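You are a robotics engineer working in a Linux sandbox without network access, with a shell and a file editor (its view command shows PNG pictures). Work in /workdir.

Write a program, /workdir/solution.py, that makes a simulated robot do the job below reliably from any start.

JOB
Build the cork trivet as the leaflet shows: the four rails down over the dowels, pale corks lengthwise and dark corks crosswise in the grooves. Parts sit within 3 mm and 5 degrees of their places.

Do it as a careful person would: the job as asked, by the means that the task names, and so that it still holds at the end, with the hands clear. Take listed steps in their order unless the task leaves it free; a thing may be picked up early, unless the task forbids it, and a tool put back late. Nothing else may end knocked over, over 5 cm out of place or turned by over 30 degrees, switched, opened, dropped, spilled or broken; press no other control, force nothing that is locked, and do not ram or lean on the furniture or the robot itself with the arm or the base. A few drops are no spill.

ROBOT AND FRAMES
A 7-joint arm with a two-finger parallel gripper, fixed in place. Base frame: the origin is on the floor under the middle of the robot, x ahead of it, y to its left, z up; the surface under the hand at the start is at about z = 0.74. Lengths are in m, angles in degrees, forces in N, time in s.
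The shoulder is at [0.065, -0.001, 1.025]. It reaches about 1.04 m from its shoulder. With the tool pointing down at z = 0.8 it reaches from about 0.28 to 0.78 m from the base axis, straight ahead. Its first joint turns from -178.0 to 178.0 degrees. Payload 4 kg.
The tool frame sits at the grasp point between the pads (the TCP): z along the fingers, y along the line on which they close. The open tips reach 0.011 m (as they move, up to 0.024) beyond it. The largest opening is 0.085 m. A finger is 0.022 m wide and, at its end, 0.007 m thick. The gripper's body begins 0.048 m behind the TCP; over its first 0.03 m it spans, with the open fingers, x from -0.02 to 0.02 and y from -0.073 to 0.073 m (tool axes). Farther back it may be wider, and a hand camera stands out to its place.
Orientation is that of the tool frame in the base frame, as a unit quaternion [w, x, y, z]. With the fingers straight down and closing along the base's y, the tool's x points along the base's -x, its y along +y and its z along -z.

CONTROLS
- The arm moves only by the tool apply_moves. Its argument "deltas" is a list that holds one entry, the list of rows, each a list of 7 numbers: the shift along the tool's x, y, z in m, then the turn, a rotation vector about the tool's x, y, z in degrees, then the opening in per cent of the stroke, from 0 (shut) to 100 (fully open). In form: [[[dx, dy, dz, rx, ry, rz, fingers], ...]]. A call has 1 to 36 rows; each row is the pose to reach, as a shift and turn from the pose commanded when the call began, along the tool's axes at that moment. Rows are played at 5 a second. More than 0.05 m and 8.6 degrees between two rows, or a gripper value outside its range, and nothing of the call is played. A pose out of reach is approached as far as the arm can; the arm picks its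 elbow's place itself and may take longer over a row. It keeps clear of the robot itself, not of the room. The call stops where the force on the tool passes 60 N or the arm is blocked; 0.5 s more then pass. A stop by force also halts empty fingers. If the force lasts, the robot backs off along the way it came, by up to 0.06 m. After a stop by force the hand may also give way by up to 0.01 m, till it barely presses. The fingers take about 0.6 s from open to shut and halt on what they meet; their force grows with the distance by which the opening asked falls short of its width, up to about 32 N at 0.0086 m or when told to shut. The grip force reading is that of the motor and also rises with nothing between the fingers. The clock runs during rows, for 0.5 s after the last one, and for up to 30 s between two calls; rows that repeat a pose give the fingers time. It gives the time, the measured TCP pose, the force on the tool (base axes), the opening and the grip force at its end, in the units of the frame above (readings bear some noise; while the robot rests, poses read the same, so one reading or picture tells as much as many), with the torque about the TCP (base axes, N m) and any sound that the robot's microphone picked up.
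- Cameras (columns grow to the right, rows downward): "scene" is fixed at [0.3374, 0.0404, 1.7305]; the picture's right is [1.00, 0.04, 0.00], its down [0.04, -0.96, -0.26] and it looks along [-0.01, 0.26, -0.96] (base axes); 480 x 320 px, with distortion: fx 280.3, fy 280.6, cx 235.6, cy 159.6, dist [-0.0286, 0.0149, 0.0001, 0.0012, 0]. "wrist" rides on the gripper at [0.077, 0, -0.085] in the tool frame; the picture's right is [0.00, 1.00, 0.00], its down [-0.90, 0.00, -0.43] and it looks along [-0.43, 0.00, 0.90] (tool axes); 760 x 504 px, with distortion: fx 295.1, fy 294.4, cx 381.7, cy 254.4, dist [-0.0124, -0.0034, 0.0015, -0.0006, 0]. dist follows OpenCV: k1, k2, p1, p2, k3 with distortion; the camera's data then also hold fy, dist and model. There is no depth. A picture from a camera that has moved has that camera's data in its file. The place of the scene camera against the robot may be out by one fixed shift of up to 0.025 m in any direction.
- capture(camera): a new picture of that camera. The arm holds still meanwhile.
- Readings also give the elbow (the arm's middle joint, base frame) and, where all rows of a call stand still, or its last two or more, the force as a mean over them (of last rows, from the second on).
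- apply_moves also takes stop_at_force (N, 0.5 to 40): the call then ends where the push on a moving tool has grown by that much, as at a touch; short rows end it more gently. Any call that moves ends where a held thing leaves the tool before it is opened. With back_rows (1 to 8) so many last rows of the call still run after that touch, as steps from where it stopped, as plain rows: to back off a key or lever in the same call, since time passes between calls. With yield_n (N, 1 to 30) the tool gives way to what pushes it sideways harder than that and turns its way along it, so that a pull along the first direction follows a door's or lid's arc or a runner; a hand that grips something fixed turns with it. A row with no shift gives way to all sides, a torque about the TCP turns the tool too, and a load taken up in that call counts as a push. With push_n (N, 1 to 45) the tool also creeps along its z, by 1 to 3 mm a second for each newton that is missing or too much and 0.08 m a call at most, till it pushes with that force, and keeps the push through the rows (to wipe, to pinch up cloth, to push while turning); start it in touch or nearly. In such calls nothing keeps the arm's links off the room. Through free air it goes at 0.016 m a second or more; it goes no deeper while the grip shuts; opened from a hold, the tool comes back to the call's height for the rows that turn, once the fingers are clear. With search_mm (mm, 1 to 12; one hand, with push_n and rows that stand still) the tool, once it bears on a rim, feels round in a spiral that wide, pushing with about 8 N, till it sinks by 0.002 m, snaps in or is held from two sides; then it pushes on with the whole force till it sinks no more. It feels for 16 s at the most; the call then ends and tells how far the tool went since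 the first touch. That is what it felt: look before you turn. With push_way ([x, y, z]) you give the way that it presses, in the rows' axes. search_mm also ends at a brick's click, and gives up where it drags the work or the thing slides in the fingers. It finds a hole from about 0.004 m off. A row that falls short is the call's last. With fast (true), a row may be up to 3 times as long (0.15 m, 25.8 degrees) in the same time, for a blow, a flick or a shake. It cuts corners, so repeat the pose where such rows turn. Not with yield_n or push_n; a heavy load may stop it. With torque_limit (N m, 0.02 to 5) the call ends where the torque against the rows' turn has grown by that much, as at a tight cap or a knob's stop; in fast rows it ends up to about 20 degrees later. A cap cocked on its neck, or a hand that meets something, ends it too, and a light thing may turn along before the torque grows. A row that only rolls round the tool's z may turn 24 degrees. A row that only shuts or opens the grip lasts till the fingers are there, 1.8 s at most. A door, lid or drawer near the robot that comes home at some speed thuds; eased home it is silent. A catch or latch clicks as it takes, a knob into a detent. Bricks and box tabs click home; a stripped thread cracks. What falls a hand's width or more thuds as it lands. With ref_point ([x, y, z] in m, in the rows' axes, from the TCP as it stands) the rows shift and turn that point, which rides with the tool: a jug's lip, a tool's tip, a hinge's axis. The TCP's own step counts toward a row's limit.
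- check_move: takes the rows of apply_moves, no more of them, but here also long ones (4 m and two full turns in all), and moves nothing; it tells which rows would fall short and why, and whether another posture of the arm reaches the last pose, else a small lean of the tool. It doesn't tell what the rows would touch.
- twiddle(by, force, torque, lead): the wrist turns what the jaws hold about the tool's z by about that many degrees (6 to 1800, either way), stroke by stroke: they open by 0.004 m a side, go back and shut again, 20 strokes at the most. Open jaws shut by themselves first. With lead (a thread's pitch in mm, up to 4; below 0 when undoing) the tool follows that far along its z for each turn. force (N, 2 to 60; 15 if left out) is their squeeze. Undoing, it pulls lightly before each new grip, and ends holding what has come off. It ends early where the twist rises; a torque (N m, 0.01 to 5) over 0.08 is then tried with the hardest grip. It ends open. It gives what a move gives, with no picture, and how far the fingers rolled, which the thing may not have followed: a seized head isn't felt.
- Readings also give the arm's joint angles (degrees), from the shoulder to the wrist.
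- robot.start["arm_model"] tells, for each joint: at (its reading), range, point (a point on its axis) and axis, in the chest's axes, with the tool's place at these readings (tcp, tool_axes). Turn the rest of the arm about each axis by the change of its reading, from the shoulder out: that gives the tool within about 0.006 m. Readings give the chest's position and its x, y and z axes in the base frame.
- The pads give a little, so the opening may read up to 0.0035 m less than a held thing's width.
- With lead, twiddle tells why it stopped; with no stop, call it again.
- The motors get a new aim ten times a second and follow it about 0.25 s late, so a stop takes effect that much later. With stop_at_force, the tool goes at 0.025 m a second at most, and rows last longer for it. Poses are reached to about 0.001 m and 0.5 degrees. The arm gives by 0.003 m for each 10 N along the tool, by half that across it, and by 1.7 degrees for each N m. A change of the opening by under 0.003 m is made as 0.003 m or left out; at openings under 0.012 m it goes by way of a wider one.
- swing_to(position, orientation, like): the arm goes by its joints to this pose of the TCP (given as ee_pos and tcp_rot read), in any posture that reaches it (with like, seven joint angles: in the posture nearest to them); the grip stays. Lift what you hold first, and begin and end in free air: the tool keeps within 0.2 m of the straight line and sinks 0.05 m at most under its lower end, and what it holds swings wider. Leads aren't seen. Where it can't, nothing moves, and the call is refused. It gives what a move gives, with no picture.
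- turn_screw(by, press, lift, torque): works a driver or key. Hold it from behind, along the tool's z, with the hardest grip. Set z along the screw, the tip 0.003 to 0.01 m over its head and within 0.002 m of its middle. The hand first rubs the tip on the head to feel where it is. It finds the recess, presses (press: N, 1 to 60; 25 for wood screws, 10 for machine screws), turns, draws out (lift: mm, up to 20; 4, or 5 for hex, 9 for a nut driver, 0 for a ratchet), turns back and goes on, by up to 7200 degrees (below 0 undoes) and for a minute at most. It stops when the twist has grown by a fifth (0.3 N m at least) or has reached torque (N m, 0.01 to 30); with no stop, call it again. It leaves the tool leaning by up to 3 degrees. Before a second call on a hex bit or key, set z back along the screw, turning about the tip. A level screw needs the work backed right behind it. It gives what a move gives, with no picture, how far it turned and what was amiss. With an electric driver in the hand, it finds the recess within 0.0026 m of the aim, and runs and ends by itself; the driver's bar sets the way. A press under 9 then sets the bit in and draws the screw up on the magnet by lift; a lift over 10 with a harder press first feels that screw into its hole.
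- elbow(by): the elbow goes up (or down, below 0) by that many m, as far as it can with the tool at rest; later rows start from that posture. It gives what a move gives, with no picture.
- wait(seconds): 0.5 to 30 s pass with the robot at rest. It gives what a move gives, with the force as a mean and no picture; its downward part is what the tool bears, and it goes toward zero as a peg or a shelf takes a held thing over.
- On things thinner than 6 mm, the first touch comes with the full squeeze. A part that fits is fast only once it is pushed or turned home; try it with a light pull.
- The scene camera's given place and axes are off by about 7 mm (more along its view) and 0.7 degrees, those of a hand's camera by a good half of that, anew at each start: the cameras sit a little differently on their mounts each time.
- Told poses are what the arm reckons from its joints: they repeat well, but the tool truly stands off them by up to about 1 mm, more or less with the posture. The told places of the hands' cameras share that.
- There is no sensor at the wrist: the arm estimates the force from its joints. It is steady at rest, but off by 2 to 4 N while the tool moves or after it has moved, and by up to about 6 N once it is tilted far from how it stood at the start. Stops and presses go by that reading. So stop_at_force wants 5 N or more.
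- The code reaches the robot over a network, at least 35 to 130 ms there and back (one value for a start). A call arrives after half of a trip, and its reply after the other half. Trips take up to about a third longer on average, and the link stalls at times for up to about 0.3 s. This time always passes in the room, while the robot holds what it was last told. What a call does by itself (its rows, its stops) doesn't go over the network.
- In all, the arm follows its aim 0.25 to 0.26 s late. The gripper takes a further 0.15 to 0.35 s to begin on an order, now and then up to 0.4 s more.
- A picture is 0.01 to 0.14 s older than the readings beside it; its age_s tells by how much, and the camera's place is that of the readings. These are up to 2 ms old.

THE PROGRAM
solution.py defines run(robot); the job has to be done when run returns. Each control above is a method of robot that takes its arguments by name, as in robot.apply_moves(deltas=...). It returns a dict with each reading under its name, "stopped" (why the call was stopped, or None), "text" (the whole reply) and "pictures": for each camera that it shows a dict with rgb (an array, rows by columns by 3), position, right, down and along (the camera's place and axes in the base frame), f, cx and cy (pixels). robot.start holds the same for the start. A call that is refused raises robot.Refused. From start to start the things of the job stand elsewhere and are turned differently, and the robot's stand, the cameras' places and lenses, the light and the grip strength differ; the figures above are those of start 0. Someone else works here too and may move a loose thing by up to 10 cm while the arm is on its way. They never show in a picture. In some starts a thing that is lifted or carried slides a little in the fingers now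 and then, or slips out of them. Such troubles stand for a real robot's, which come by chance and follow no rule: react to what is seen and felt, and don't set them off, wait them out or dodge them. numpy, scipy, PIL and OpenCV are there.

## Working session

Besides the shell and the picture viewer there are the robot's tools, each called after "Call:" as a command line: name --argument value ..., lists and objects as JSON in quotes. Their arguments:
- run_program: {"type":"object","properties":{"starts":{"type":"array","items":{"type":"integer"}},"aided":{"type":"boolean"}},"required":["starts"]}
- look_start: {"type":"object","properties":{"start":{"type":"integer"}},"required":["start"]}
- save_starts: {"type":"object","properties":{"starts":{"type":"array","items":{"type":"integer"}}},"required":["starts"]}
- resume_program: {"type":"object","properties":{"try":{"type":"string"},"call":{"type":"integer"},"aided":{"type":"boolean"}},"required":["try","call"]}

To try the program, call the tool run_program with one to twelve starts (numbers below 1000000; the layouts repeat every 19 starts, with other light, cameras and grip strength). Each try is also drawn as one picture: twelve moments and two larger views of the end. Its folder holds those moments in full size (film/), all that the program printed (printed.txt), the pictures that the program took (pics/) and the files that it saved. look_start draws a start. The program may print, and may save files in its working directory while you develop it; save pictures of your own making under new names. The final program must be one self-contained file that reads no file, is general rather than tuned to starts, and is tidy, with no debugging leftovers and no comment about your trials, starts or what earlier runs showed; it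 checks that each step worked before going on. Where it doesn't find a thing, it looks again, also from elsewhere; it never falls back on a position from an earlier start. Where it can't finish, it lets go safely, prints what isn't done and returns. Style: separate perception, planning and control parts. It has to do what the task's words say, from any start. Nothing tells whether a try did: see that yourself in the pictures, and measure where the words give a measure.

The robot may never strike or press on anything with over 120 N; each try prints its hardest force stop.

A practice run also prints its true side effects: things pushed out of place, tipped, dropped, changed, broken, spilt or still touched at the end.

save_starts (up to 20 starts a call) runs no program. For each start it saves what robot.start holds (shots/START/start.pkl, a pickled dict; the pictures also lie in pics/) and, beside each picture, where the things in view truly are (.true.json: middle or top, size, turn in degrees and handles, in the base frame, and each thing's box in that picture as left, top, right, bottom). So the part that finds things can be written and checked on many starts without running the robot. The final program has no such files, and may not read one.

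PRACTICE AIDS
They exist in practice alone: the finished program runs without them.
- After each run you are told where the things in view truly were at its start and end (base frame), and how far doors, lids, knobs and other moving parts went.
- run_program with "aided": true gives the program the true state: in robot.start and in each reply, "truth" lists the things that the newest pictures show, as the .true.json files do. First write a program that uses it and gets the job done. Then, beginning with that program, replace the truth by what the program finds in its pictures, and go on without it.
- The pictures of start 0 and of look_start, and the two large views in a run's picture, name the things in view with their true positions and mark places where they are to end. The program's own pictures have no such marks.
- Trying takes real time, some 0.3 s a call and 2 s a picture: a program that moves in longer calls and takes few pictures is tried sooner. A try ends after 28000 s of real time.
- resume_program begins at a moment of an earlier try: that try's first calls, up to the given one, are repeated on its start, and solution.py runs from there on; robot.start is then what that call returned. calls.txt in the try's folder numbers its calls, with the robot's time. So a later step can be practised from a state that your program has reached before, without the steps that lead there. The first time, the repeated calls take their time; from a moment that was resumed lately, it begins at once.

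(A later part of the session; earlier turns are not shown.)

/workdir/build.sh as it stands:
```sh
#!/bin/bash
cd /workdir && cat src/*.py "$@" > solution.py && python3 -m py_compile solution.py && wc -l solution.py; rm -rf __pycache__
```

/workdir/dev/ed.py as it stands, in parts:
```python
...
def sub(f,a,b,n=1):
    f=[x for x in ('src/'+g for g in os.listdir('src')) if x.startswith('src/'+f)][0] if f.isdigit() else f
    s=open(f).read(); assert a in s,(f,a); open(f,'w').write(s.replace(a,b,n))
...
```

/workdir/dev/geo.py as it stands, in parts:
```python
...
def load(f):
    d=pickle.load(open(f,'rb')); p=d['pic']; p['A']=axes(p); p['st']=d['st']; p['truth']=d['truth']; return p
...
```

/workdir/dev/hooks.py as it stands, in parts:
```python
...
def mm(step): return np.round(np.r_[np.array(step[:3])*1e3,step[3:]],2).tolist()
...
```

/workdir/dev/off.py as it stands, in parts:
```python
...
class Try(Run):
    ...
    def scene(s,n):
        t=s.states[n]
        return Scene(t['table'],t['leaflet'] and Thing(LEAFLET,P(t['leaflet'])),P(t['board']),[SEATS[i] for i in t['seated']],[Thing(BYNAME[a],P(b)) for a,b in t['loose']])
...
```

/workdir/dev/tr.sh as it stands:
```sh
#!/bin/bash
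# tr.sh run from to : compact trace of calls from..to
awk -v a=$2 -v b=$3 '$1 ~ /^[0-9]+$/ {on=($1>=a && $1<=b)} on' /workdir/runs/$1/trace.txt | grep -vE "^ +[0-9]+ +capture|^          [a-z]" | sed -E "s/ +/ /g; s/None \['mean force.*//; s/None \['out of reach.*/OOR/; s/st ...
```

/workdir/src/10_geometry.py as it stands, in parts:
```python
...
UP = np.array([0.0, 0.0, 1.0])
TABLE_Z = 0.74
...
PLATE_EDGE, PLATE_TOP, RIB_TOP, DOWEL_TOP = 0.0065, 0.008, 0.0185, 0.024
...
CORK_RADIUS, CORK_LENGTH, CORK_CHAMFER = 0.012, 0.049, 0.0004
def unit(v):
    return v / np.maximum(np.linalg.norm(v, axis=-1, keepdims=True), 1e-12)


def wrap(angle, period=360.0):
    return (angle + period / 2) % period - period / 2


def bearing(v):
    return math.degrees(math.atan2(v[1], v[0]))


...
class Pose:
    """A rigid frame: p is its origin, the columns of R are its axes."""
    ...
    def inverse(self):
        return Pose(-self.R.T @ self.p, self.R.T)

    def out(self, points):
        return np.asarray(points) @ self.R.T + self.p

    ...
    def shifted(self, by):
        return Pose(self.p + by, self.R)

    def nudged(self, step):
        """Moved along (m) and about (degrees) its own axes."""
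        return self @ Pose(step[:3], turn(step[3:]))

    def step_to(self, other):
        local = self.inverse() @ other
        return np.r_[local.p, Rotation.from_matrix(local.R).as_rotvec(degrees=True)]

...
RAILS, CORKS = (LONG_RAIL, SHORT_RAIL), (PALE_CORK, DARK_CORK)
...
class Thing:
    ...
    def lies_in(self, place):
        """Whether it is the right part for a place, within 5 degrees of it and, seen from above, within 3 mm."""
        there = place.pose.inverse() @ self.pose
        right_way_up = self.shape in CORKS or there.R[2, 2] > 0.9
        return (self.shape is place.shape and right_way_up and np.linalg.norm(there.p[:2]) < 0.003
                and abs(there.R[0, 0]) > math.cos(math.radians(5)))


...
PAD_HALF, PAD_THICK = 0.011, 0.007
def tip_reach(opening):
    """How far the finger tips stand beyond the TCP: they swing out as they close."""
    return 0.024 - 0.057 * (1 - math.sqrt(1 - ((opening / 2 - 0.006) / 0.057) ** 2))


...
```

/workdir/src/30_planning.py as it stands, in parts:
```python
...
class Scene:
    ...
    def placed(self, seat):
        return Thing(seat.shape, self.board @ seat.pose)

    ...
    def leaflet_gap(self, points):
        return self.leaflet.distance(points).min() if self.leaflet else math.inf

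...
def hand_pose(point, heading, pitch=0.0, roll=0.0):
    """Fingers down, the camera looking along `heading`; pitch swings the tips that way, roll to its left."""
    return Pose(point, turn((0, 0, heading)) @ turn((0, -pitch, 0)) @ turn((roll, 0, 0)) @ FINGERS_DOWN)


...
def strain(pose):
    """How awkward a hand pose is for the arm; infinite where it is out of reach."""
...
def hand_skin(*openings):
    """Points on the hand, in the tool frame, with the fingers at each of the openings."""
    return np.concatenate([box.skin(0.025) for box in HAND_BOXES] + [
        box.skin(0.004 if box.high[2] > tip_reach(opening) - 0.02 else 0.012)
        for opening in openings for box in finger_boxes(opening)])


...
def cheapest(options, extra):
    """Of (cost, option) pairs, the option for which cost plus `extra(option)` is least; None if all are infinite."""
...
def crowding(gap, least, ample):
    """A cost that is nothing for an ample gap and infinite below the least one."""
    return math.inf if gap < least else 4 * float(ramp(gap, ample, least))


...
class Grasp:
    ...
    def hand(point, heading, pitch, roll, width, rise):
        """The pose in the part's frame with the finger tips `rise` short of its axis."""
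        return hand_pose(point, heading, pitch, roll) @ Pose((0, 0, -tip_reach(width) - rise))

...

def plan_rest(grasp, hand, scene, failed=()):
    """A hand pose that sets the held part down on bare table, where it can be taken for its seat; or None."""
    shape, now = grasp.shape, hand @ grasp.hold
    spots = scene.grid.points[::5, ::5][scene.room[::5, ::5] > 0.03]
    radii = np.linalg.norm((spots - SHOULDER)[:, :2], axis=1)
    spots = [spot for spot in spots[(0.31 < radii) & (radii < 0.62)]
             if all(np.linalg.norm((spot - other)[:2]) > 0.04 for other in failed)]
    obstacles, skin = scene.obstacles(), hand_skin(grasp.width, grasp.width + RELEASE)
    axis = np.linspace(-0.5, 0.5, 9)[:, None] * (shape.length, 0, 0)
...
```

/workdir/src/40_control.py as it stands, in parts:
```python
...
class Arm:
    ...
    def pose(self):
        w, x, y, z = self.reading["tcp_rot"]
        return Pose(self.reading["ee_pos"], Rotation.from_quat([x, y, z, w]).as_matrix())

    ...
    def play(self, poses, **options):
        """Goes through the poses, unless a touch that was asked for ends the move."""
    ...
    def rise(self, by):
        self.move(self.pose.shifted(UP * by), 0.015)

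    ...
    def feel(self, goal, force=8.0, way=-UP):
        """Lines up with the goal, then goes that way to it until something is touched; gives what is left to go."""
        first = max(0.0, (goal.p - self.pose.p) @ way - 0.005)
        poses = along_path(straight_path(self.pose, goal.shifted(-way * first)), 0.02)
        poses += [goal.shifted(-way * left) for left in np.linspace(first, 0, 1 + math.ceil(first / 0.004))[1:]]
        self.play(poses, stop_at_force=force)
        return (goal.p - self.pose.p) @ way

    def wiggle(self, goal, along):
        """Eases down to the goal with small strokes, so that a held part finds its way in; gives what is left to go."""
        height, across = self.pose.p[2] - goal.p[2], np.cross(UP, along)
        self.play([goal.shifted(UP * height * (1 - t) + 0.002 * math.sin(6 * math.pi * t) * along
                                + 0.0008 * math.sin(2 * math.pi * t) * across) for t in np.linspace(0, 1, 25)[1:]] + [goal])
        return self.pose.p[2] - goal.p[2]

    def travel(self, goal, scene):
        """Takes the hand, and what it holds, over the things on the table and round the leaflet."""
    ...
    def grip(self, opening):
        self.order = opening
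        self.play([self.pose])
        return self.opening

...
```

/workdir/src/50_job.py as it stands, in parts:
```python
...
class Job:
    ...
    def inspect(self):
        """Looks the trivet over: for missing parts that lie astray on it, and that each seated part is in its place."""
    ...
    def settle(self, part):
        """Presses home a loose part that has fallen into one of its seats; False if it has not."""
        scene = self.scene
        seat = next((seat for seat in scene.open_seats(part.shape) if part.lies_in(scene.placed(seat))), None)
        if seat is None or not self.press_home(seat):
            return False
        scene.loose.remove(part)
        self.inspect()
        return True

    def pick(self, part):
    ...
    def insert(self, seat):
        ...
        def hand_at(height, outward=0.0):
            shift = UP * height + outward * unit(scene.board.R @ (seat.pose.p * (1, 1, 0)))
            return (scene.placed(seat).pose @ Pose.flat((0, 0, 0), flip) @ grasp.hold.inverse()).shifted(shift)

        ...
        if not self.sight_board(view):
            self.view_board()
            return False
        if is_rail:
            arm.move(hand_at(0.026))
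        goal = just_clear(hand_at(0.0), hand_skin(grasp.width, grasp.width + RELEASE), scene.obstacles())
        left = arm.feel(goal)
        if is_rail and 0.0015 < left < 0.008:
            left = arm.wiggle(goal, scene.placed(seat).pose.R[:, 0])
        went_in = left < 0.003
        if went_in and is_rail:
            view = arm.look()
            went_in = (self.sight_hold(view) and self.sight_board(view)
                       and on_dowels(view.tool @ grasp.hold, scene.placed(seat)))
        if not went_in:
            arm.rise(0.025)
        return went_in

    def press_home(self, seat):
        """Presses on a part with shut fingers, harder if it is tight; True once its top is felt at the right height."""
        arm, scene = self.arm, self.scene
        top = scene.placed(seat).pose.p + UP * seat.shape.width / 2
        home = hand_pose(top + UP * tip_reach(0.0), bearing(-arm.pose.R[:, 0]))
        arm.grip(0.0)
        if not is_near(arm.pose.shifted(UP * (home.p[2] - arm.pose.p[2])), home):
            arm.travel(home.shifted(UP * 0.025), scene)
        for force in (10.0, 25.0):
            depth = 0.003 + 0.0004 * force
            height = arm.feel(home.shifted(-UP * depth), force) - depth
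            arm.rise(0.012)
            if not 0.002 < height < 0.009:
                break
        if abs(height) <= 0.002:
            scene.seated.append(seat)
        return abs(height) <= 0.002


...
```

View /workdir/runs/033_start182/film.png

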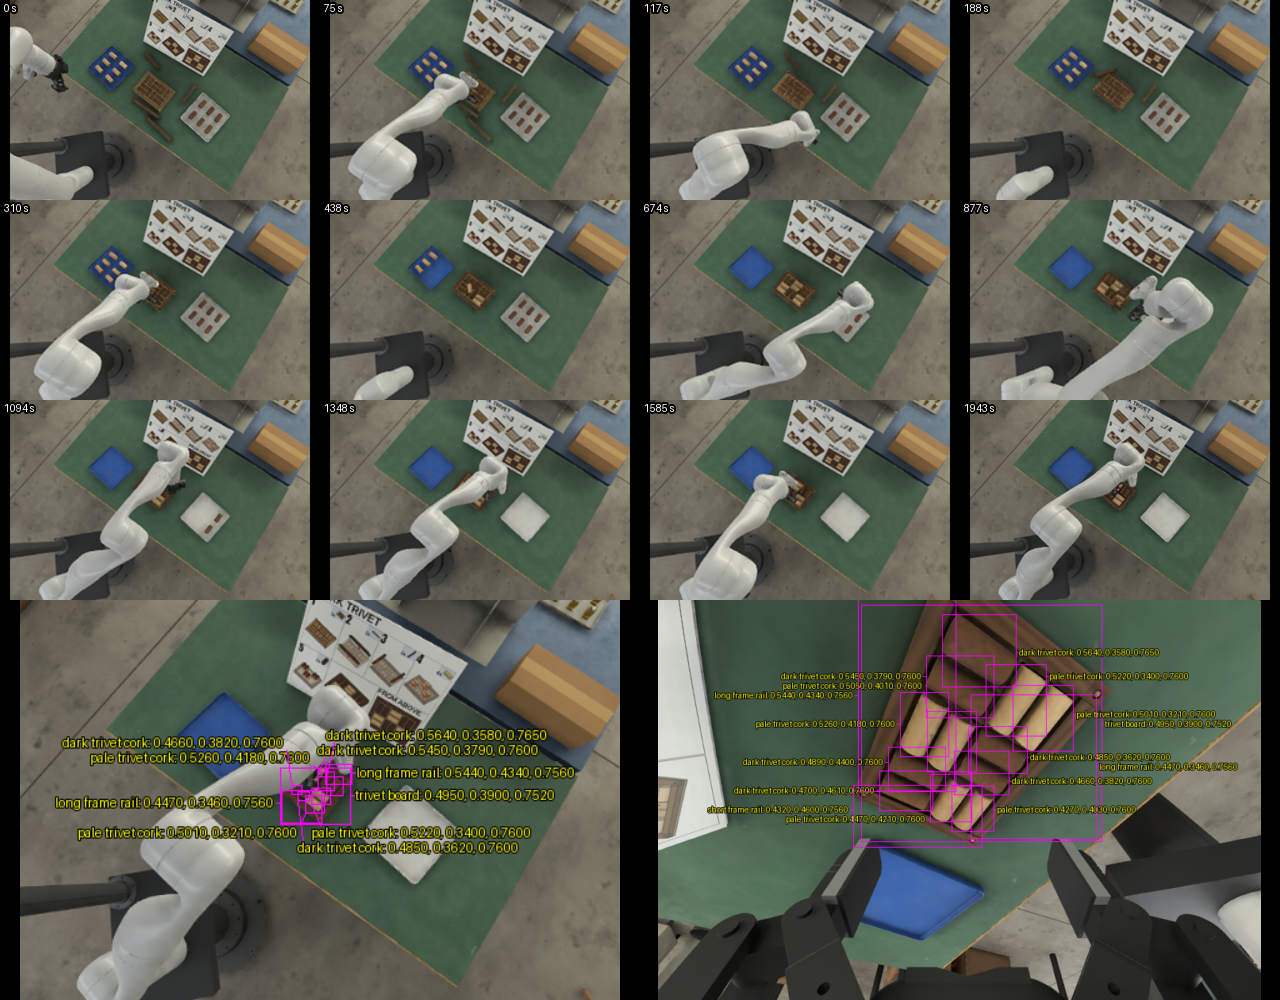

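```bash
cd /workdir && dev/tr.sh 033_start182 500 516; dev/tr.sh 033_start182 530 546
```

```text
 500 fit_level 0.40/0.22 dark cork [0.4918,0.3136,0.7573] 24 up[0.0,0.0,1.0] 
 500 fit_propped 0.95/0.94 dark cork [0.4823,0.3175,0.7814] 32 up[0.35,-0.01,0.94] 
 500 > settle
 500 > pick
 500 plan_grasp ([0.4754,0.3133,0.8028],'lean',[11.0,-18.0,0.0],'tw 83',0.064,True,0.0) 
 501 mv 11 t=918 [0.4651,0.3075,0.8307] j [23,35,-22,113,50,20,38] g 0.064 F [-0.2,-0.9,0.9]
 502 mv 8 t=920 [0.4764,0.3135,0.8039] j [26,38,-18,112,52,17,35] g 0.064 F [-0.1,-0.6,1.5]
 502 feel left 0.0007 
 503 mv 1 t=922 [0.4763,0.3134,0.8039] j [26,38,-18,112,52,17,35] g 0.0495 F [-0.3,-0.6,1.6] 
 504 mv 3 t=924 [0.4759,0.3131,0.8332] j [21,36,-24,110,48,22,40] g 0.0495 F [-0.2,-0.4,0.6]
 504 > assemble
 504 > insert
 505 mv 22 t=929 [0.5328,0.3464,0.8303] j [42,45,9,82,-8,48,-71] g 0.0495 F [-1.4,-1.0,0.8]
 506 mv 5 t=931 [0.5619,0.3574,0.8108] j [40,54,11,66,-10,61,-77] g 0.0495 F [-0.4,-0.6,0.7]
 507 fit_part dark cork 0.33/0.00 [-0.04,0.82,0.16,0.0,0.18,0.36] 
 507 fit_part dark cork 0.31/0.00 [-0.04,0.75,0.09,0.0,0.17,0.33] 
 507 fit_held ('dark cork',None) 
 507 fit_board 0.75/0.95 [0.56,0.01,-0.76,0.01,0.02,-0.04] 
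 508 mv 5 t=933 [0.5622,0.3576,0.7927] j [40,56,11,65,-10,60,-77] g 0.0495 F [-1.7,-1.9,3.5]
 508 feel left 0.0018 
 509 mv 1 t=934 [0.5622,0.3577,0.7907] j [40,56,11,66,-10,60,-77] g 0.0564 F [-0.2,-1.6,0.8] 
 510 mv 3 t=936 [0.5624,0.3576,0.8158] j [40,54,11,64,-10,63,-77] g 0.0564 F [-0.7,-1.9,-0.7]
 510 > press_home
 511 mv 1 t=937 [0.5625,0.3576,0.8159] j [40,54,11,64,-10,63,-77] g 0.0 F [-0.6,-1.8,-0.8] 
 512 mv 7 t=939 [0.5623,0.3581,0.8025] j [40,55,11,65,-10,61,-77] g 0.0 F [-1.3,-2.2,1.4] TOUCH7
 512 feel left 0.0138 
 513 mv 2 t=940 [0.5621,0.358,0.8134] j [40,54,11,65,-10,62,-77] g 0.0 F [0.4,-1.4,0.1]
 514 mv 8 t=942 [0.562,0.3572,0.8021] j [40,55,11,66,-10,60,-76] g 0.0 F [-0.1,-1.4,4.2] TOUCH8
 514 feel left 0.0194 
 515 mv 2 t=943 [0.5623,0.3578,0.8134] j [40,54,11,64,-10,62,-77] g 0.0 F [1.0,-0.6,0.8]
 515 !! assemble the dark cork is not felt in its seat
 516 mv 1 t=944 [0.5621,0.3571,0.82] j [40,54,11,64,-10,63,-77] g 0.0 F [0.1,-0.9,0.5]
 516 > take_stock
 516 > sweep
 530 mv 7 t=967 [0.0503,-0.4044,1.1013] j [-94,14,8,81,-13,89,110] g 0.0851 F [-0.1,-1.1,0.9]
 531 > find_furniture
 531 > plan_of
 531 find_leaflet leaflet [0.64,0.568,0.74] -42 up[0.0,-0.34,0.94] 
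 531 > plan_of
 531 > plan_of
 531 find_parts 
 531 > plan_of
 531 > inspect
 531 > view_board
 532 mv 30 t=977 [0.4536,0.3519,0.8592] j [32,35,-15,98,14,38,-12] g 0.0851 F [-0.3,0.3,0.3]
 533 fit_board 0.80/0.81 [0.67,-1.63,-0.51,0.04,0.04,0.05] 
 533 > side_view
 534 mv 10 t=980 [0.4928,0.3915,0.8927] j [36,49,-3,61,-6,76,-55] g 0.0851 F [-0.6,-1.5,1.0]
 535 find_strays dark cork 
 535 > fetch
 535 choose_part dark cork [0.5623,0.3578,0.76] 42 up[0.0,0.0,1.0] 
 535 > settle
 535 > press_home
 536 mv 1 t=987 [0.4928,0.3914,0.8928] j [36,49,-3,61,-6,76,-55] g 0.0 F [-0.7,-1.4,1.1] 
 537 mv 4 t=988 [0.5624,0.3572,0.8197] j [36,54,1,64,-1,62,-53] g 0.0 F [-1.3,-0.8,-0.5]
 538 mv 8 t=990 [0.5619,0.3573,0.8027] j [36,54,1,66,-1,60,-52] g 0.0 F [-2.4,-2.0,1.1] TOUCH8
 538 feel left 0.0140 
 539 mv 2 t=992 [0.5623,0.3587,0.8141] j [36,54,1,65,-1,61,-53] g 0.0 F [-1.0,-1.9,-0.7]
 540 mv 8 t=994 [0.5622,0.3567,0.8022] j [36,55,1,65,-1,60,-52] g 0.0 F [-1.8,-2.6,3.6] TOUCH8
 540 feel left 0.0195 
 541 mv 2 t=995 [0.5622,0.3566,0.8132] j [36,54,1,65,-1,61,-52] g 0.0 F [-0.6,-1.1,-0.3]
 541 plan_grasp ([0.5623,0.3578,0.7904],'lean',[0.0,-0.0,0.0],'tw -83',0.064,True,0.0) 
 542 mv 6 t=997 [0.5628,0.3582,0.8703] j [39,51,9,60,-7,70,-79] g 0.0637 F [-1.7,-1.0,0.6]
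 542 > sight_part
 543 fit_level 0.79/0.65 dark cork [0.5631,0.359,0.7624] 46 up[0.0,-0.0,1.0] 
 543 > side_view
 544 mv 10 t=1000 [0.5454,0.354,0.8753] j [32,56,-6,50,1,84,-24] g 0.0637 F [0.0,-0.6,1.0]
 545 fit_level 0.79/0.66 dark cork [0.563,0.3591,0.7622] 46 up[0.0,-0.0,1.0] 
 545 fit_propped 0.99/1.00 dark cork [0.5633,0.3584,0.7646] 41 up[0.29,0.0,0.96] 
 545 > settle
 545 > pick
 545 plan_grasp None 
 545 !! pick there is no way to take the dark cork
 545 !! fetch there is no way to take the dark cork
 545 > take_stock
 545 > sweep
 546 mv 22 t=1007 [0.1636,0.5053,1.0294] j [51,41,-48,63,18,90,82] g 0.0851 F [-0.6,-0.5,-0.4]
```

```bash
cd /workdir && cat dev/ed.py dev/mkresume.py && python3 - <<'E'
exec(open('dev/ed.py').read())
sub('10','''        """Whether it is the right part for a place, within 5 degrees of it and, seen from above, within 3 mm."""
        there = place.pose.inverse() @ self.pose
        right_way_up = self.shape in CORKS or there.R[2, 2] > 0.9
        return (self.shape is place.shape and right_way_up and np.linalg.norm(there.p[:2]) < 0.003
                and abs(there.R[0, 0]) > math.cos(math.radians(5)))
''','''        """Whether it is the right part for a place and, seen from above, within 3 mm and 5 degrees of it."""
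        there = place.pose.inverse() @ self.pose
        right_way_up = abs(there.R[2, 0]) < 0.35 if self.shape in CORKS else there.R[2, 2] > 0.99
        return (self.shape is place.shape and right_way_up and np.linalg.norm(there.p[:2]) < 0.003
                and abs(wrap(there.yaw, 180)) < 5)
''')
sub('40','''    def wiggle(self, goal, along):
        """Eases down to the goal with small strokes, so that a held part finds its way in; gives what is left to go."""
        height, across = self.pose.p[2] - goal.p[2], np.cross(UP, along)
        self.play([goal.shifted(UP * height * (1 - t) + 0.002 * math.sin(6 * math.pi * t) * along
''','''    def wiggle(self, goal, stroke):
        """Eases down to the goal with small strokes, so that a part finds its way in; gives what is left to go."""
        height, across = self.pose.p[2] - goal.p[2], np.cross(UP, unit(stroke))
        self.play([goal.shifted(UP * height * (1 - t) + math.sin(6 * math.pi * t) * stroke
''')
sub('50','''arm.wiggle(goal, scene.placed(seat).pose.R[:, 0])''','''arm.wiggle(goal, 0.002 * scene.placed(seat).pose.R[:, 0])''')
sub('50','''        top = scene.placed(seat).pose.p + UP * seat.shape.width / 2
        home = hand_pose(top + UP * tip_reach(0.0), bearing(-arm.pose.R[:, 0]))
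''','''        place = scene.placed(seat).pose
        home = hand_pose(place.p + UP * (seat.shape.width / 2 + tip_reach(0.0)), bearing(-arm.pose.R[:, 0]))
''')
sub('50','''            arm.rise(0.012)
            if not 0.002 < height < 0.009:
                break
''','''            proud = 0.002 < height < 0.009
            if proud and seat.shape in CORKS:       # rubbed along its groove, an end that rests on a rib slips off it
                arm.wiggle(home, 0.004 * place.R[:, 0])
            arm.rise(0.012)
            if not proud:
                break
''')
E
python3 dev/mkresume.py 033_start182 530; cat dev/exp_resume.py | cut -c1-200
```

```text
import os; os.chdir('/workdir')
def sub(f,a,b,n=1):
    f=[x for x in ('src/'+g for g in os.listdir('src')) if x.startswith('src/'+f)][0] if f.isdigit() else f
    s=open(f).read(); assert a in s,(f,a); open(f,'w').write(s.replace(a,b,n))
def swap(f,start,end,new):
    """replace from `start` up to (not including) `end`"""
    f=[x for x in ('src/'+g for g in os.listdir('src')) if x.startswith('src/'+f)][0]
    s=open(f).read(); i=s.index(start); j=s.index(end,i+1) if end else len(s); open(f,'w').write(s[:i]+new+s[j:])
"""mkresume.py RUN CALL [extra python run before job.run()] : writes dev/exp_resume.py that restores the job's state"""
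import sys,pickle,base64
st=pickle.load(open('/workdir/runs/%s/states.pkl'%sys.argv[1],'rb'))[int(sys.argv[2])]
open('/workdir/dev/exp_resume.py','w').write('''

def exp(job):
    import base64
    t=_pk.loads(base64.b64decode(%r)); P=lambda x: Pose(*x); N={s.name:s for s in PARTS}
    job.arm.mount,job.arm.gains,job.calibrated=P(t['mount']),t['gains'],True
    job.scene=Scene(t['table'],Thing(LEAFLET,P(t['leaflet'])),P(t['board']),[SEATS[i] for i in t['seated']],[Thing(N[a],P(b)) for a,b in t['loose']])
    %s
    job.run()
'''%(base64.b64encode(pickle.dumps(st)),sys.argv[3] if len(sys.argv)>3 else 'pass'))


def exp(job):
    import base64
    t=_pk.loads(base64.b64decode(b'gASV8Q4AAAAAAAB9lCiMBW1vdW50lIwWbnVtcHkuX2NvcmUubXVsdGlhcnJheZSMDF9yZWNvbnN0cnVjdJSTlIwFbnVtcHmUjAduZGFycmF5lJOUSwCFlEMBYpSHlFKUKEsBSwOFlGgFjAVkdHlwZZSTlIwCZjiUiYiHl
    job.arm.mount,job.arm.gains,job.calibrated=P(t['mount']),t['gains'],True
    job.scene=Scene(t['table'],Thing(LEAFLET,P(t['leaflet'])),P(t['board']),[SEATS[i] for i in t['seated']],[Thing(N[a],P(b)) for a,b in t['loose']])
    pass
    job.run()Traceback (most recent call last):
  File "/workdir/dev/mkresume.py", line 3, in <module>
    st=pickle.load(open('/workdir/runs/%s/states.pkl'%sys.argv[1],'rb'))[int(sys.argv[2])]
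       ~~~~~~~~~~~~~~~~~~~~~~~~~~~~~~~~~~~~~~~~~~~~~~~~~~~~~~~~~~~~~~~~~^^^^^^^^^^^^^^^^^^
KeyError: 530
```

```bash
cd /workdir && sed -i 's/else there.R\[2, 2\] > 0.99/else there.R[2, 2] > 0.97/' src/10_geometry.py && python3 dev/mkresume.py 033_start182 531 && ./build.sh dev/hooks.py dev/exp_resume.py
```

```text
1844 solution.py
```

Call:
resume_program --try "033_start182" --call 531 --aided true

```text
start 182: the program ran to its end; ended at 1329 s after 179 calls; force stops 0; side effects: none; picture: runs/034_start182/film.png
truly, at the start (base frame, m): trivet board middle [0.494, 0.388, 0.752], turned -48.0 degrees; pale trivet cork middle [0.202, 0.567, 0.756], turned 34.0 degrees; pale trivet cork middle [0.247, 0.601, 0.756], turned 37.0 degrees; pale trivet cork middle [0.293, 0.636, 0.756], turned 40.0 degrees; pale trivet cork middle [0.254, 0.499, 0.756], turned 34.0 degrees; pale trivet cork middle [0.299, 0.534, 0.756], turned 37.0 degrees; pale trivet cork middle [0.344, 0.568, 0.756], turned 40.0 degrees; dark trivet cork middle [0.682, 0.214, 0.756], turned 124.0 degrees; dark trivet cork middle [0.716, 0.169, 0.756], turned 127.0 degrees; dark trivet cork middle [0.751, 0.123, 0.756], turned 130.0 degrees; dark trivet cork middle [0.749, 0.266, 0.756], turned 124.0 degrees; dark trivet cork middle [0.784, 0.22, 0.756], turned 127.0 degrees; dark trivet cork middle [0.819, 0.175, 0.756], turned 130.0 degrees; long frame rail middle [0.486, 0.172, 0.748], turned -53.0 degrees; long frame rail middle [0.435, 0.293, 0.748], turned -45.0 degrees; short frame rail middle [0.513, 0.568, 0.748], turned 120.0 degrees
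truly, at the end (base frame, m): trivet board middle [0.527, 0.424, 0.752], turned -32.0 degrees; pale trivet cork middle [0.473, 0.441, 0.76], turned 58.0 degrees; pale trivet cork middle [0.458, 0.418, 0.76], turned 58.0 degrees; pale trivet cork middle [0.534, 0.436, 0.76], turned 58.0 degrees; pale trivet cork middle [0.567, 0.383, 0.76], turned 58.0 degrees; pale trivet cork middle [0.549, 0.459, 0.76], turned 58.0 degrees; pale trivet cork middle [0.551, 0.359, 0.76], turned 58.0 degrees; dark trivet cork middle [0.508, 0.471, 0.76], turned -32.0 degrees; dark trivet cork middle [0.578, 0.426, 0.76], turned 148.0 degrees; dark trivet cork middle [0.501, 0.408, 0.76], turned -32.0 degrees; dark trivet cork middle [0.484, 0.485, 0.76], turned -32.0 degrees; dark trivet cork middle [0.6, 0.41, 0.76], turned -32.0 degrees; dark trivet cork middle [0.525, 0.394, 0.76], turned 148.0 degrees; long frame rail middle [0.492, 0.368, 0.756], turned -32.0 degrees; long frame rail middle [0.562, 0.479, 0.756], turned -32.0 degrees; short frame rail middle [0.448, 0.474, 0.756], turned -122.0 degrees
Trouble: the dark cork is not where it was seen.
Trouble: the dark cork is not where it was seen.
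Trouble: the dark cork is not where it was seen.
Trouble: the fingers did not close on the dark cork as planned.
The trivet is built.
```

```bash
cd /workdir && cat > dev/boardmoves.py <<'E'
exec(open('/workdir/dev/off.py').read())
log=pickle.load(open('/workdir/runs/'+sys.argv[1]+'/log.pkl','rb')); last=None
for i,l in enumerate(log):
    if isinstance(l[2],dict):
        for t in l[2].get('truth') or []:
            if t['name']=='trivet board':
                c=(t['centre'],t['yaw'])
                if c!=last: print(i,c)
                last=c
E
python3 dev/boardmoves.py 034_start182; dev/tr.sh 034_start182 0 36 | cut -c1-140
```

```text
0 ([0.495, 0.39, 0.752], -48.0)
24 ([0.502, 0.394, 0.752], -45.0)
27 ([0.508, 0.399, 0.752], -42.0)
54 ([0.515, 0.404, 0.752], -39.0)
57 ([0.521, 0.409, 0.752], -37.0)
84 ([0.526, 0.415, 0.752], -34.0)
86 ([0.527, 0.415, 0.752], -34.0)
87 ([0.528, 0.417, 0.752], -34.0)
89 ([0.528, 0.427, 0.752], -31.0)
120 ([0.531, 0.43, 0.752], -30.0)
121 ([0.527, 0.424, 0.752], -32.0)
 0 > take_stock
 0 > sweep
 1 mv 6 t=969 [-0.1206,-0.4482,1.1024] j [-111,25,15,65,-17,94,109] g 0.0851 F [-0.7,-1.6,1.3]
 3 mv 8 t=971 [0.1288,-0.4791,1.101] j [-87,25,4,65,-13,93,105] g 0.0851 F [-1.1,-1.3,1.2]
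 5 mv 8 t=974 [0.3569,-0.3802,1.102] j [-63,25,-6,65,-9,92,102] g 0.0851 F [-1.6,-1.4,0.1]
 7 mv 8 t=977 [0.5076,-0.1799,1.1022] j [-39,27,-17,64,-4,92,99] g 0.0851 F [0.9,-1.3,0.3]
 9 mv 8 t=979 [0.5395,0.0674,1.1015] j [-14,28,-26,64,0,92,95] g 0.0851 F [-1.4,-1.0,1.6]
 11 mv 8 t=982 [0.44,0.2973,1.1006] j [12,29,-35,64,5,92,92] g 0.0851 F [-0.8,-1.4,0.6]
 13 mv 8 t=984 [0.2406,0.4486,1.1021] j [38,31,-43,64,9,92,89] g 0.0851 F [0.8,-0.2,0.3]
 15 mv 8 t=987 [-0.0076,0.4794,1.101] j [66,33,-50,64,13,93,85] g 0.0851 F [0.5,-1.0,-0.1]
 16 > find_furniture
 16 > plan_of
 16 find_leaflet leaflet [0.636,0.572,0.74] -42 up[0.0,-0.34,0.94] 
 16 > plan_of
 16 > plan_of
 16 find_parts 
 16 > plan_of
 16 > inspect
 16 > view_board
 17 mv 24 t=997 [0.4519,0.3538,0.8604] j [38,34,-6,98,5,37,-4] g 0.0851 F [-0.5,-1.1,0.5]
 18 fit_board 0.76/0.81 [0.43,-1.61,-0.47,0.04,0.02,0.03] 
 18 > side_view
 19 mv 10 t=1000 [0.4926,0.3912,0.8925] j [41,48,6,62,-13,76,-50] g 0.0851 F [-0.2,-0.4,0.3]
 20 find_strays dark cork | dark cork [0.5634,0.358,0.7648] 43 up[0.21,0.0,0.98] 
 20 > fetch
 20 choose_part dark cork [0.5634,0.358,0.7648] 43 up[0.21,0.0,0.98] 
 20 > settle
 20 > press_home
 21 mv 1 t=1004 [0.4925,0.3912,0.8927] j [41,48,6,62,-13,76,-50] g 0.0 F [-0.2,-0.4,0.3] 
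 22 mv 4 t=1006 [0.5623,0.3571,0.8203] j [40,54,10,64,-9,63,-47] g 0.0 F [-1.1,-1.6,0.2]
 23 mv 8 t=1008 [0.5622,0.3583,0.8028] j [40,55,10,65,-9,61,-48] g 0.0 F [-1.0,-1.8,1.6] TOUCH7
 23 feel left 0.0141 
 24 mv 25 t=1014 [0.5617,0.3569,0.7994] j [40,55,10,65,-9,60,-47] g 0.0 F [-2.3,-4.1,8.2]
 24 wiggle left 0.0037 
 25 mv 2 t=1015 [0.562,0.3579,0.8069] j [40,54,10,65,-9,61,-48] g 0.0 F [0.0,-1.6,0.7]
 26 mv 6 t=1017 [0.5625,0.3571,0.7998] j [40,55,9,66,-9,60,-47] g 0.0 F [-1.4,-2.9,3.5] TOUCH6
 26 feel left 0.0171 
 27 mv 25 t=1023 [0.5629,0.3598,0.7978] j [40,55,9,65,-9,60,-47] g 0.0 F [0.1,-0.6,5.8]
 27 wiggle left 0.0021 
 28 mv 2 t=1024 [0.5622,0.359,0.8061] j [40,55,9,64,-9,62,-47] g 0.0 F [-0.7,-1.5,0.9]
 28 plan_grasp None 
 29 mv 9 t=1027 [0.5119,0.3286,0.8666] j [35,36,-2,92,4,40,-10] g 0.0848 F [0.2,-1.3,0.9]
 29 > sight_part
 30 fit_level 0.15/0.15 dark cork [0.5666,0.3618,0.7668] -136 up[-1.0,-0.0,-0.0] 
 30 > side_view
 31 mv 10 t=1030 [0.5637,0.3415,0.8812] j [33,55,-13,52,19,82,44] g 0.0848 F [-0.7,-1.7,0.1]
 32 fit_level 0.10/0.10 dark cork [0.5664,0.359,0.7675] -65 up[-1.0,-0.0,-0.0] 
 32 fit_propped 0.38/0.22 dark cork [0.5595,0.3533,0.7599] 46 up[0.12,-0.01,0.99] 
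 32 !! sight_part the dark cork is not where it was seen
 32 !! fetch the dark cork is not where it was seen
 32 > take_stock
 32 > sweep
 33 mv 16 t=1035 [0.1178,0.559,1.1002] j [64,43,-41,42,15,102,87] g 0.0848 F [-1.3,-0.7,0.8]
 35 mv 9 t=1038 [0.3914,0.4579,1.1009] j [36,43,-35,40,12,102,89] g 0.0848 F [-0.8,-2.0,0.4]
```

```bash
cd /workdir && python3 - <<'E'
exec(open('dev/ed.py').read())
sub('40','''    def wiggle(self, goal, stroke):
        """Eases down to the goal with small strokes, so that a part finds its way in; gives what is left to go."""
        height, across = self.pose.p[2] - goal.p[2], np.cross(UP, unit(stroke))
        self.play([goal.shifted(UP * height * (1 - t) + math.sin(6 * math.pi * t) * stroke
''','''    def wiggle(self, goal, along):
        """Eases down to the goal with small strokes, so that a held part finds its way in; gives what is left to go."""
        height, across = self.pose.p[2] - goal.p[2], np.cross(UP, along)
        self.play([goal.shifted(UP * height * (1 - t) + 0.002 * math.sin(6 * math.pi * t) * along
''')
sub('50','''arm.wiggle(goal, 0.002 * scene.placed(seat).pose.R[:, 0])''','''arm.wiggle(goal, scene.placed(seat).pose.R[:, 0])''')
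sub('50','''        place = scene.placed(seat).pose
        home = hand_pose(place.p + UP * (seat.shape.width / 2 + tip_reach(0.0)), bearing(-arm.pose.R[:, 0]))
''','''        top = scene.placed(seat).pose.p + UP * seat.shape.width / 2
        home = hand_pose(top + UP * tip_reach(0.0), bearing(-arm.pose.R[:, 0]))
''')
sub('50','''            proud = 0.002 < height < 0.009
            if proud and seat.shape in CORKS:       # rubbed along its groove, an end that rests on a rib slips off it
                arm.wiggle(home, 0.004 * place.R[:, 0])
            arm.rise(0.012)
            if not proud:
                break
''','''            arm.rise(0.012)
            if not 0.002 < height < 0.009:
                break
''')
E
cat > dev/corkins.py <<'E'
exec(open('/workdir/dev/off.py').read())
import re
rows=[]
for d in sorted(glob.glob('/workdir/runs/0[123]*')):
    if int(os.path.basename(d)[:3])<int(sys.argv[1]) or not os.path.exists(d+'/trace.txt'): continue
    L=open(d+'/trace.txt').read().split('\n'); log=pickle.load(open(d+'/log.pkl','rb'))
    for i,l in enumerate(L):
        if l.endswith('> insert'):
            blk=L[i+1:i+30]
            j=next((k for k,x in enumerate(blk) if ' feel left' in x),None)
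            if j is None or not any('fit_held' in x and 'cork' in x for x in blk[:j]): continue
            n=int(blk[j].split()[0]); left=float(blk[j].split()[3])
            name,kw,r=log[n]; prev=log[n-1][2]
            def pose(r): w,x,y,z=r['tcp_rot']; return Pose(r['ee_pos'],Rotation.from_quat([x,y,z,w]).as_matrix())
            goal=pose(prev).nudged(np.array(kw['deltas'][0][-1][:6])); err=goal.step_to(pose(r))
            nxt=log[n+1][2]
            bad=any('not felt' in x for x in L[i+j:i+j+22])
            seen=not any('fit_held' in x and 'None' in x for x in blk[:j])
            rows.append((os.path.basename(d),n,left*1e3,r['ft_force'][2],r['ft_force'][2]-nxt['ft_force'][2],err[0]*1e3,err[1]*1e3,goal.p[2],bad,seen))
A=np.array([r[2:] for r in rows],float); print(len(A),'bad',A[:,-2].sum(),'unseen',(1-A[:,-1]).sum())
for k,nm in enumerate(['left','Fz','dF','ex','ey','z']): print(nm,np.percentile(A[A[:,-2]==0,k],[0,1,5,25,50,75,95,99,100]).round(4 if nm=='z' else 2).tolist())
for r in rows:
    if r[-2] or r[2]>1.1 or not r[-1]: print(r[0],r[1],np.round(r[2:8],4).tolist(),r[8:])
E
python3 dev/corkins.py 14
```

```text
Traceback (most recent call last):
  File "/workdir/dev/corkins.py", line 15, in <module>
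    goal=pose(prev).nudged(np.array(kw['deltas'][0][-1][:6])); err=goal.step_to(pose(r))
         ~~~~^^^^^^
  File "/workdir/dev/corkins.py", line 14, in pose
    def pose(r): w,x,y,z=r['tcp_rot']; return Pose(r['ee_pos'],Rotation.from_quat([x,y,z,w]).as_matrix())
                         ~^^^^^^^^^^^
KeyError: 'tcp_rot'
```

```bash
cd /workdir && grep -n "wiggle\|proud" src/*.py; sed -i 's/name,kw,r=log\[n\]; prev=log\[n-1\]\[2\]/name,kw,r=log[n]; prev=next(x[2] for x in log[n-1::-1] if isinstance(x[2],dict) and "tcp_rot" in x[2])/' dev/corkins.py && python3 dev/corkins.py 14
```

```text
src/40_control.py:84:    def wiggle(self, goal, along):
src/50_job.py:336:            left = arm.wiggle(goal, scene.placed(seat).pose.R[:, 0])
401 bad 2.0 unseen 31.0
left [-1.2, -1.0, -0.81, -0.4, 0.0, 0.3, 1.01, 2.93, 9.7]
Fz [-1.8, -1.6, -1.0, 0.1, 1.0, 1.7, 3.01, 5.7, 7.6]
dF [-2.3, -1.5, -0.3, -0.1, 0.0, 0.4, 2.2, 4.51, 6.1]
ex [-1.35, -1.02, -0.63, -0.21, 0.08, 0.36, 0.8, 0.93, 1.09]
ey [-1.32, -1.25, -0.75, -0.24, 0.04, 0.33, 0.71, 0.99, 1.23]
z [0.7806, 0.7826, 0.7836, 0.786, 0.7872, 0.791, 0.7913, 0.7913, 0.7914]
019_start3 536 [-0.2, 1.5, 0.5, 0.0109, -0.1091, 0.7909] (False, False)
019_start6 278 [1.4, 6.3, 4.5, 0.84, -0.7485, 0.7829] (False, False)
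020_start11 351 [-0.8, -0.2, -0.1, -0.0806, 0.1912, 0.7909] (False, False)
020_start18 350 [0.3, 0.7, -0.7, -0.4755, -0.2459, 0.7909] (False, False)
020_start7 220 [0.1, 0.8, 0.2, -0.1994, -0.3814, 0.7859] (False, False)
020_start7 306 [0.2, -1.0, -1.6, 0.1254, -0.1532, 0.7909] (False, False)
020_start7 341 [-1.0, 1.2, 0.2, -0.5119, 0.1038, 0.7909] (False, False)
021_start29 281 [-0.5, -1.2, 0.0, -0.8546, -0.5556, 0.7909] (False, False)
021_start31 306 [0.3, 0.5, -0.1, -0.0062, -0.6233, 0.7909] (False, False)
021_start33 154 [0.4, 2.3, 1.0, 0.2492, -0.5153, 0.7829] (False, False)
023_start23 417 [0.2, 1.2, 0.5, -0.3959, 0.2332, 0.7829] (False, False)
023_start23 591 [-0.0, 0.5, -0.2, 0.2791, -0.8754, 0.7909] (False, False)
023_start24 351 [4.6, 1.3, 2.1, -0.0294, -0.2331, 0.7864] (False, True)
023_start24 436 [1.5, 5.7, 4.4, 0.8191, 0.9873, 0.7829] (False, False)
023_start24 497 [0.6, 2.1, 0.0, 0.2414, 0.1602, 0.7909] (False, False)
024_start32 463 [0.3, -1.2, 0.0, 0.5008, -0.6336, 0.7909] (False, False)
024_start35 511 [1.2, 2.0, 0.0, -0.2315, -0.5458, 0.7909] (False, True)
030_start103 138 [2.8, 5.7, 6.1, 0.7327, -0.2686, 0.7806] (False, True)
030_start103 205 [0.2, 0.3, 1.0, 0.7497, -1.0093, 0.7859] (False, False)
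030_start103 221 [-0.4, -0.2, 0.1, 0.438, -0.0391, 0.7859] (False, False)
030_start122 270 [1.2, 0.3, -0.3, 0.1466, 0.3442, 0.786] (False, True)
030_start143 324 [-0.6, -0.4, 0.1, 0.4896, -0.3396, 0.7909] (False, False)
030_start157 215 [2.1, 7.6, 6.0, 0.247, 0.3558, 0.7838] (False, True)
031_start102 173 [9.7, -0.4, 0.4, -0.4203, -0.4463, 0.7859] (False, False)
031_start102 177 [0.8, 1.6, 0.7, 0.5689, -0.1461, 0.7859] (False, False)
031_start132 142 [0.2, -0.2, -0.2, -0.2858, 0.2209, 0.7859] (False, False)
031_start132 158 [1.6, 3.7, 3.9, 0.5839, -0.3323, 0.7829] (False, False)
031_start132 316 [-0.5, -0.2, 0.8, 0.1623, 0.3891, 0.7909] (False, False)
031_start133 230 [1.4, 3.4, 3.0, 0.464, 0.4239, 0.7834] (False, True)
031_start142 139 [0.1, -0.1, -0.1, -0.4379, -0.2119, 0.7859] (False, False)
031_start142 190 [1.4, 4.4, 3.6, 0.8163, -0.0148, 0.7829] (False, False)
031_start142 224 [0.4, 0.3, 0.4, 0.3557, 0.2883, 0.7859] (False, False)
031_start142 295 [-0.6, 0.7, -0.1, 0.4868, -0.6304, 0.7909] (False, False)
031_start151 362 [0.1, 2.1, -0.2, -0.0186, -0.1319, 0.7909] (False, False)
031_start158 174 [1.2, 1.7, 1.4, 0.3659, 0.1551, 0.7861] (False, True)
032_start160 167 [1.2, 1.8, 0.4, -0.4649, -0.3401, 0.7848] (False, True)
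032_start160 248 [-0.4, 1.7, 0.0, 0.287, -0.1142, 0.7859] (False, False)
032_start165 312 [2.5, 6.0, 5.6, -0.6131, 0.4566, 0.7913] (True, True)
033_start173 265 [2.7, 1.3, 0.8, 0.6443, -0.0825, 0.7807] (False, True)
033_start173 450 [2.9, 7.3, 5.2, 0.1733, -1.2917, 0.7909] (False, False)
033_start177 301 [2.3, 4.9, 5.8, 0.825, -0.1866, 0.7828] (False, True)
033_start177 346 [6.9, -0.5, 2.5, 0.3367, 0.1465, 0.7857] (False, True)
033_start177 350 [7.6, 1.2, 1.5, 0.8713, 0.1954, 0.7854] (False, True)
033_start182 508 [1.8, 3.5, 2.7, -0.0301, -0.0981, 0.7909] (True, False)
```

```bash
cd /workdir && python3 - <<'E'
exec(open('dev/ed.py').read())
sub('30','''def plan_rest(grasp''','''def plan_push(cork, scene):
    """Poses for shut fingers, just over the seated corks: beyond a sloping cork's raised end, and past it; or None."""
    outward = unit(cork.pose.R[:, 0] * cork.pose.R[2, 0] * (1, 1, 0))
    level = TABLE_Z + PLATE_TOP + 2 * CORK_RADIUS + 0.002 + tip_reach(0.0)
    beyond = np.r_[cork.pose.p[:2], level] + outward * (CORK_LENGTH / 2 + PAD_THICK + 0.004)
    hands = [hand_pose(beyond, bearing(outward) + side) for side in (90, -90)]
    start = cheapest([(strain(hand), hand) for hand in hands],
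                     lambda hand: crowding(scene.leaflet_gap(hand.out(hand_skin(0.0))), 0.0, 0.03))
    return start and (start, start.shifted(-outward * 0.01))


def plan_rest(grasp''')
sub('50','''        if seat is None or not self.press_home(seat):
            return False
        scene.loose.remove(part)
        self.inspect()
        return True
''','''        if seat is None:
            return False
        if part.shape in CORKS and abs(part.pose.R[2, 0]) > 0.1:
            self.push_off_rib(part)
        if not self.press_home(seat):
            return False
        scene.loose.remove(part)
        self.inspect()
        return True

    def push_off_rib(self, cork):
        """Pushes a cork that rests on a rib by one end along its groove, so that it drops in."""
        arm, push = self.arm, plan_push(cork, self.scene)
        if push:
            start, end = push
            arm.grip(0.0)
            arm.travel(start.shifted(UP * 0.025), self.scene)
            if arm.feel(start) < 0.003:
                arm.feel(end, way=unit(end.p - start.p))
            arm.rise(0.025)
''')
sub('50','''        went_in = left < 0.003
''','''        went_in = left < 0.003 and arm.pose.p[2] - hand_at(0.0).p[2] < RIB_TOP - PLATE_TOP - 0.001
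''')
E
./build.sh dev/hooks.py dev/exp_resume.py
```

```text
1867 solution.py
```

Call:
resume_program --try "033_start182" --call 531 --aided true

```text
start 182: the program ran to its end; ended at 1081 s after 64 calls; force stops 0; side effects: none; picture: runs/035_start182/film.png
truly, at the start (base frame, m): trivet board middle [0.494, 0.388, 0.752], turned -48.0 degrees; pale trivet cork middle [0.202, 0.567, 0.756], turned 34.0 degrees; pale trivet cork middle [0.247, 0.601, 0.756], turned 37.0 degrees; pale trivet cork middle [0.293, 0.636, 0.756], turned 40.0 degrees; pale trivet cork middle [0.254, 0.499, 0.756], turned 34.0 degrees; pale trivet cork middle [0.299, 0.534, 0.756], turned 37.0 degrees; pale trivet cork middle [0.344, 0.568, 0.756], turned 40.0 degrees; dark trivet cork middle [0.682, 0.214, 0.756], turned 124.0 degrees; dark trivet cork middle [0.716, 0.169, 0.756], turned 127.0 degrees; dark trivet cork middle [0.751, 0.123, 0.756], turned 130.0 degrees; dark trivet cork middle [0.749, 0.266, 0.756], turned 124.0 degrees; dark trivet cork middle [0.784, 0.22, 0.756], turned 127.0 degrees; dark trivet cork middle [0.819, 0.175, 0.756], turned 130.0 degrees; long frame rail middle [0.486, 0.172, 0.748], turned -53.0 degrees; long frame rail middle [0.435, 0.293, 0.748], turned -45.0 degrees; short frame rail middle [0.513, 0.568, 0.748], turned 120.0 degrees
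truly, at the end (base frame, m): trivet board middle [0.495, 0.39, 0.752], turned -48.0 degrees; pale trivet cork middle [0.447, 0.421, 0.76], turned 43.0 degrees; pale trivet cork middle [0.427, 0.403, 0.76], turned 42.0 degrees; pale trivet cork middle [0.504, 0.4, 0.76], turned 42.0 degrees; pale trivet cork middle [0.521, 0.339, 0.76], turned 42.0 degrees; pale trivet cork middle [0.526, 0.418, 0.76], turned 42.0 degrees; pale trivet cork middle [0.501, 0.32, 0.76], turned 42.0 degrees; dark trivet cork middle [0.489, 0.44, 0.76], turned -48.0 degrees; dark trivet cork middle [0.545, 0.378, 0.76], turned 132.0 degrees; dark trivet cork middle [0.466, 0.383, 0.76], turned -48.0 degrees; dark trivet cork middle [0.47, 0.46, 0.76], turned -48.0 degrees; dark trivet cork middle [0.562, 0.356, 0.76], turned -48.0 degrees; dark trivet cork middle [0.485, 0.361, 0.76], turned 132.0 degrees; long frame rail middle [0.446, 0.346, 0.756], turned -48.0 degrees; long frame rail middle [0.544, 0.434, 0.756], turned -48.0 degrees; short frame rail middle [0.432, 0.459, 0.756], turned -138.0 degrees
The trivet is built.
```

```bash
cd /workdir && dev/tr.sh 035_start182 20 32 | cut -c1-130; cat runs/0[23]*/trace.txt | grep "on_dowels (np.True\|on_dowels (True" | sed -E 's/.*\[//; s/\].*//' | awk -F, '{print $3}' | sort -g | awk '{a[NR]=$1} END{print NR, a[1], a[int(NR/2)], a[NR-2], a[NR-1], a[NR]}'; python3 dev/mkresume.py 032_start165 334 && ./build.sh dev/hooks.py dev/exp_resume.py
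```

```text
 20 find_strays dark cork | dark cork [0.563,0.358,0.7653] 43 up[0.24,-0.0,0.97] 
 20 > fetch
 20 choose_part dark cork [0.563,0.358,0.7653] 43 up[0.24,-0.0,0.97] 
 20 > settle
 20 > push_off_rib
 21 mv 1 t=1002 [0.4913,0.3908,0.8935] j [41,48,6,62,-13,77,-50] g 0.0 F [-1.0,-0.7,-0.1] 
 22 mv 6 t=1004 [0.589,0.3824,0.8229] j [42,59,16,53,-15,70,-75] g 0.0 F [0.7,0.1,0.0]
 23 mv 7 t=1006 [0.5892,0.3823,0.7973] j [42,60,16,55,-15,66,-74] g 0.0 F [-0.7,-0.8,-0.1]
 23 feel left -0.0004 
 24 mv 3 t=1008 [0.581,0.3754,0.7978] j [42,59,16,57,-15,66,-74] g 0.0 F [-0.8,-0.5,0.6]
 24 feel left -0.0005 
 25 mv 3 t=1009 [0.5811,0.3753,0.8231] j [42,58,16,56,-14,69,-75] g 0.0 F [-0.2,-0.1,0.2]
 25 > press_home
 26 mv 1 t=1010 [0.5811,0.3755,0.823] j [42,58,16,56,-14,69,-75] g 0.0 F [-0.3,-0.3,0.2] 
 27 mv 2 t=1011 [0.562,0.3579,0.8205] j [42,54,16,65,-14,63,-73] g 0.0 F [-0.4,0.0,-0.1]
 28 mv 8 t=1013 [0.5614,0.3575,0.796] j [43,55,16,66,-15,60,-73] g 0.0 F [-1.1,-0.9,0.8] TOUCH8
 28 feel left 0.0073 
 29 mv 2 t=1014 [0.5617,0.3577,0.8076] j [43,54,16,66,-14,61,-73] g 0.0 F [-0.7,-1.3,-0.4]
 29 > inspect
 29 > view_board
 30 mv 15 t=1018 [0.4509,0.3507,0.8616] j [37,34,-7,98,7,37,-5] g 0.0848 F [0.0,-1.0,0.7]
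 31 fit_board 0.79/0.71 [0.33,0.71,-0.32,0.05,0.03,-0.0] 
 31 > fetch
 31 choose_part dark cork [0.7534,0.1241,0.7526] 40 up[-0.0,-0.0,1.0] 
 31 > settle
 31 plan_grasp ([0.7504,0.1277,0.7751],'lean',[-9.0,-8.0,0.0],'tw -65',0.064,True,0.0) 
 32 mv 16 t=1023 [0.7507,0.1266,0.8557] j [22,61,21,44,-9,71,-59] g 0.0637 F [0.3,-0.4,1.0]
 32 > sight_part
160 -0.56 2.38 4.91 5.08 5.21
1867 solution.py
```

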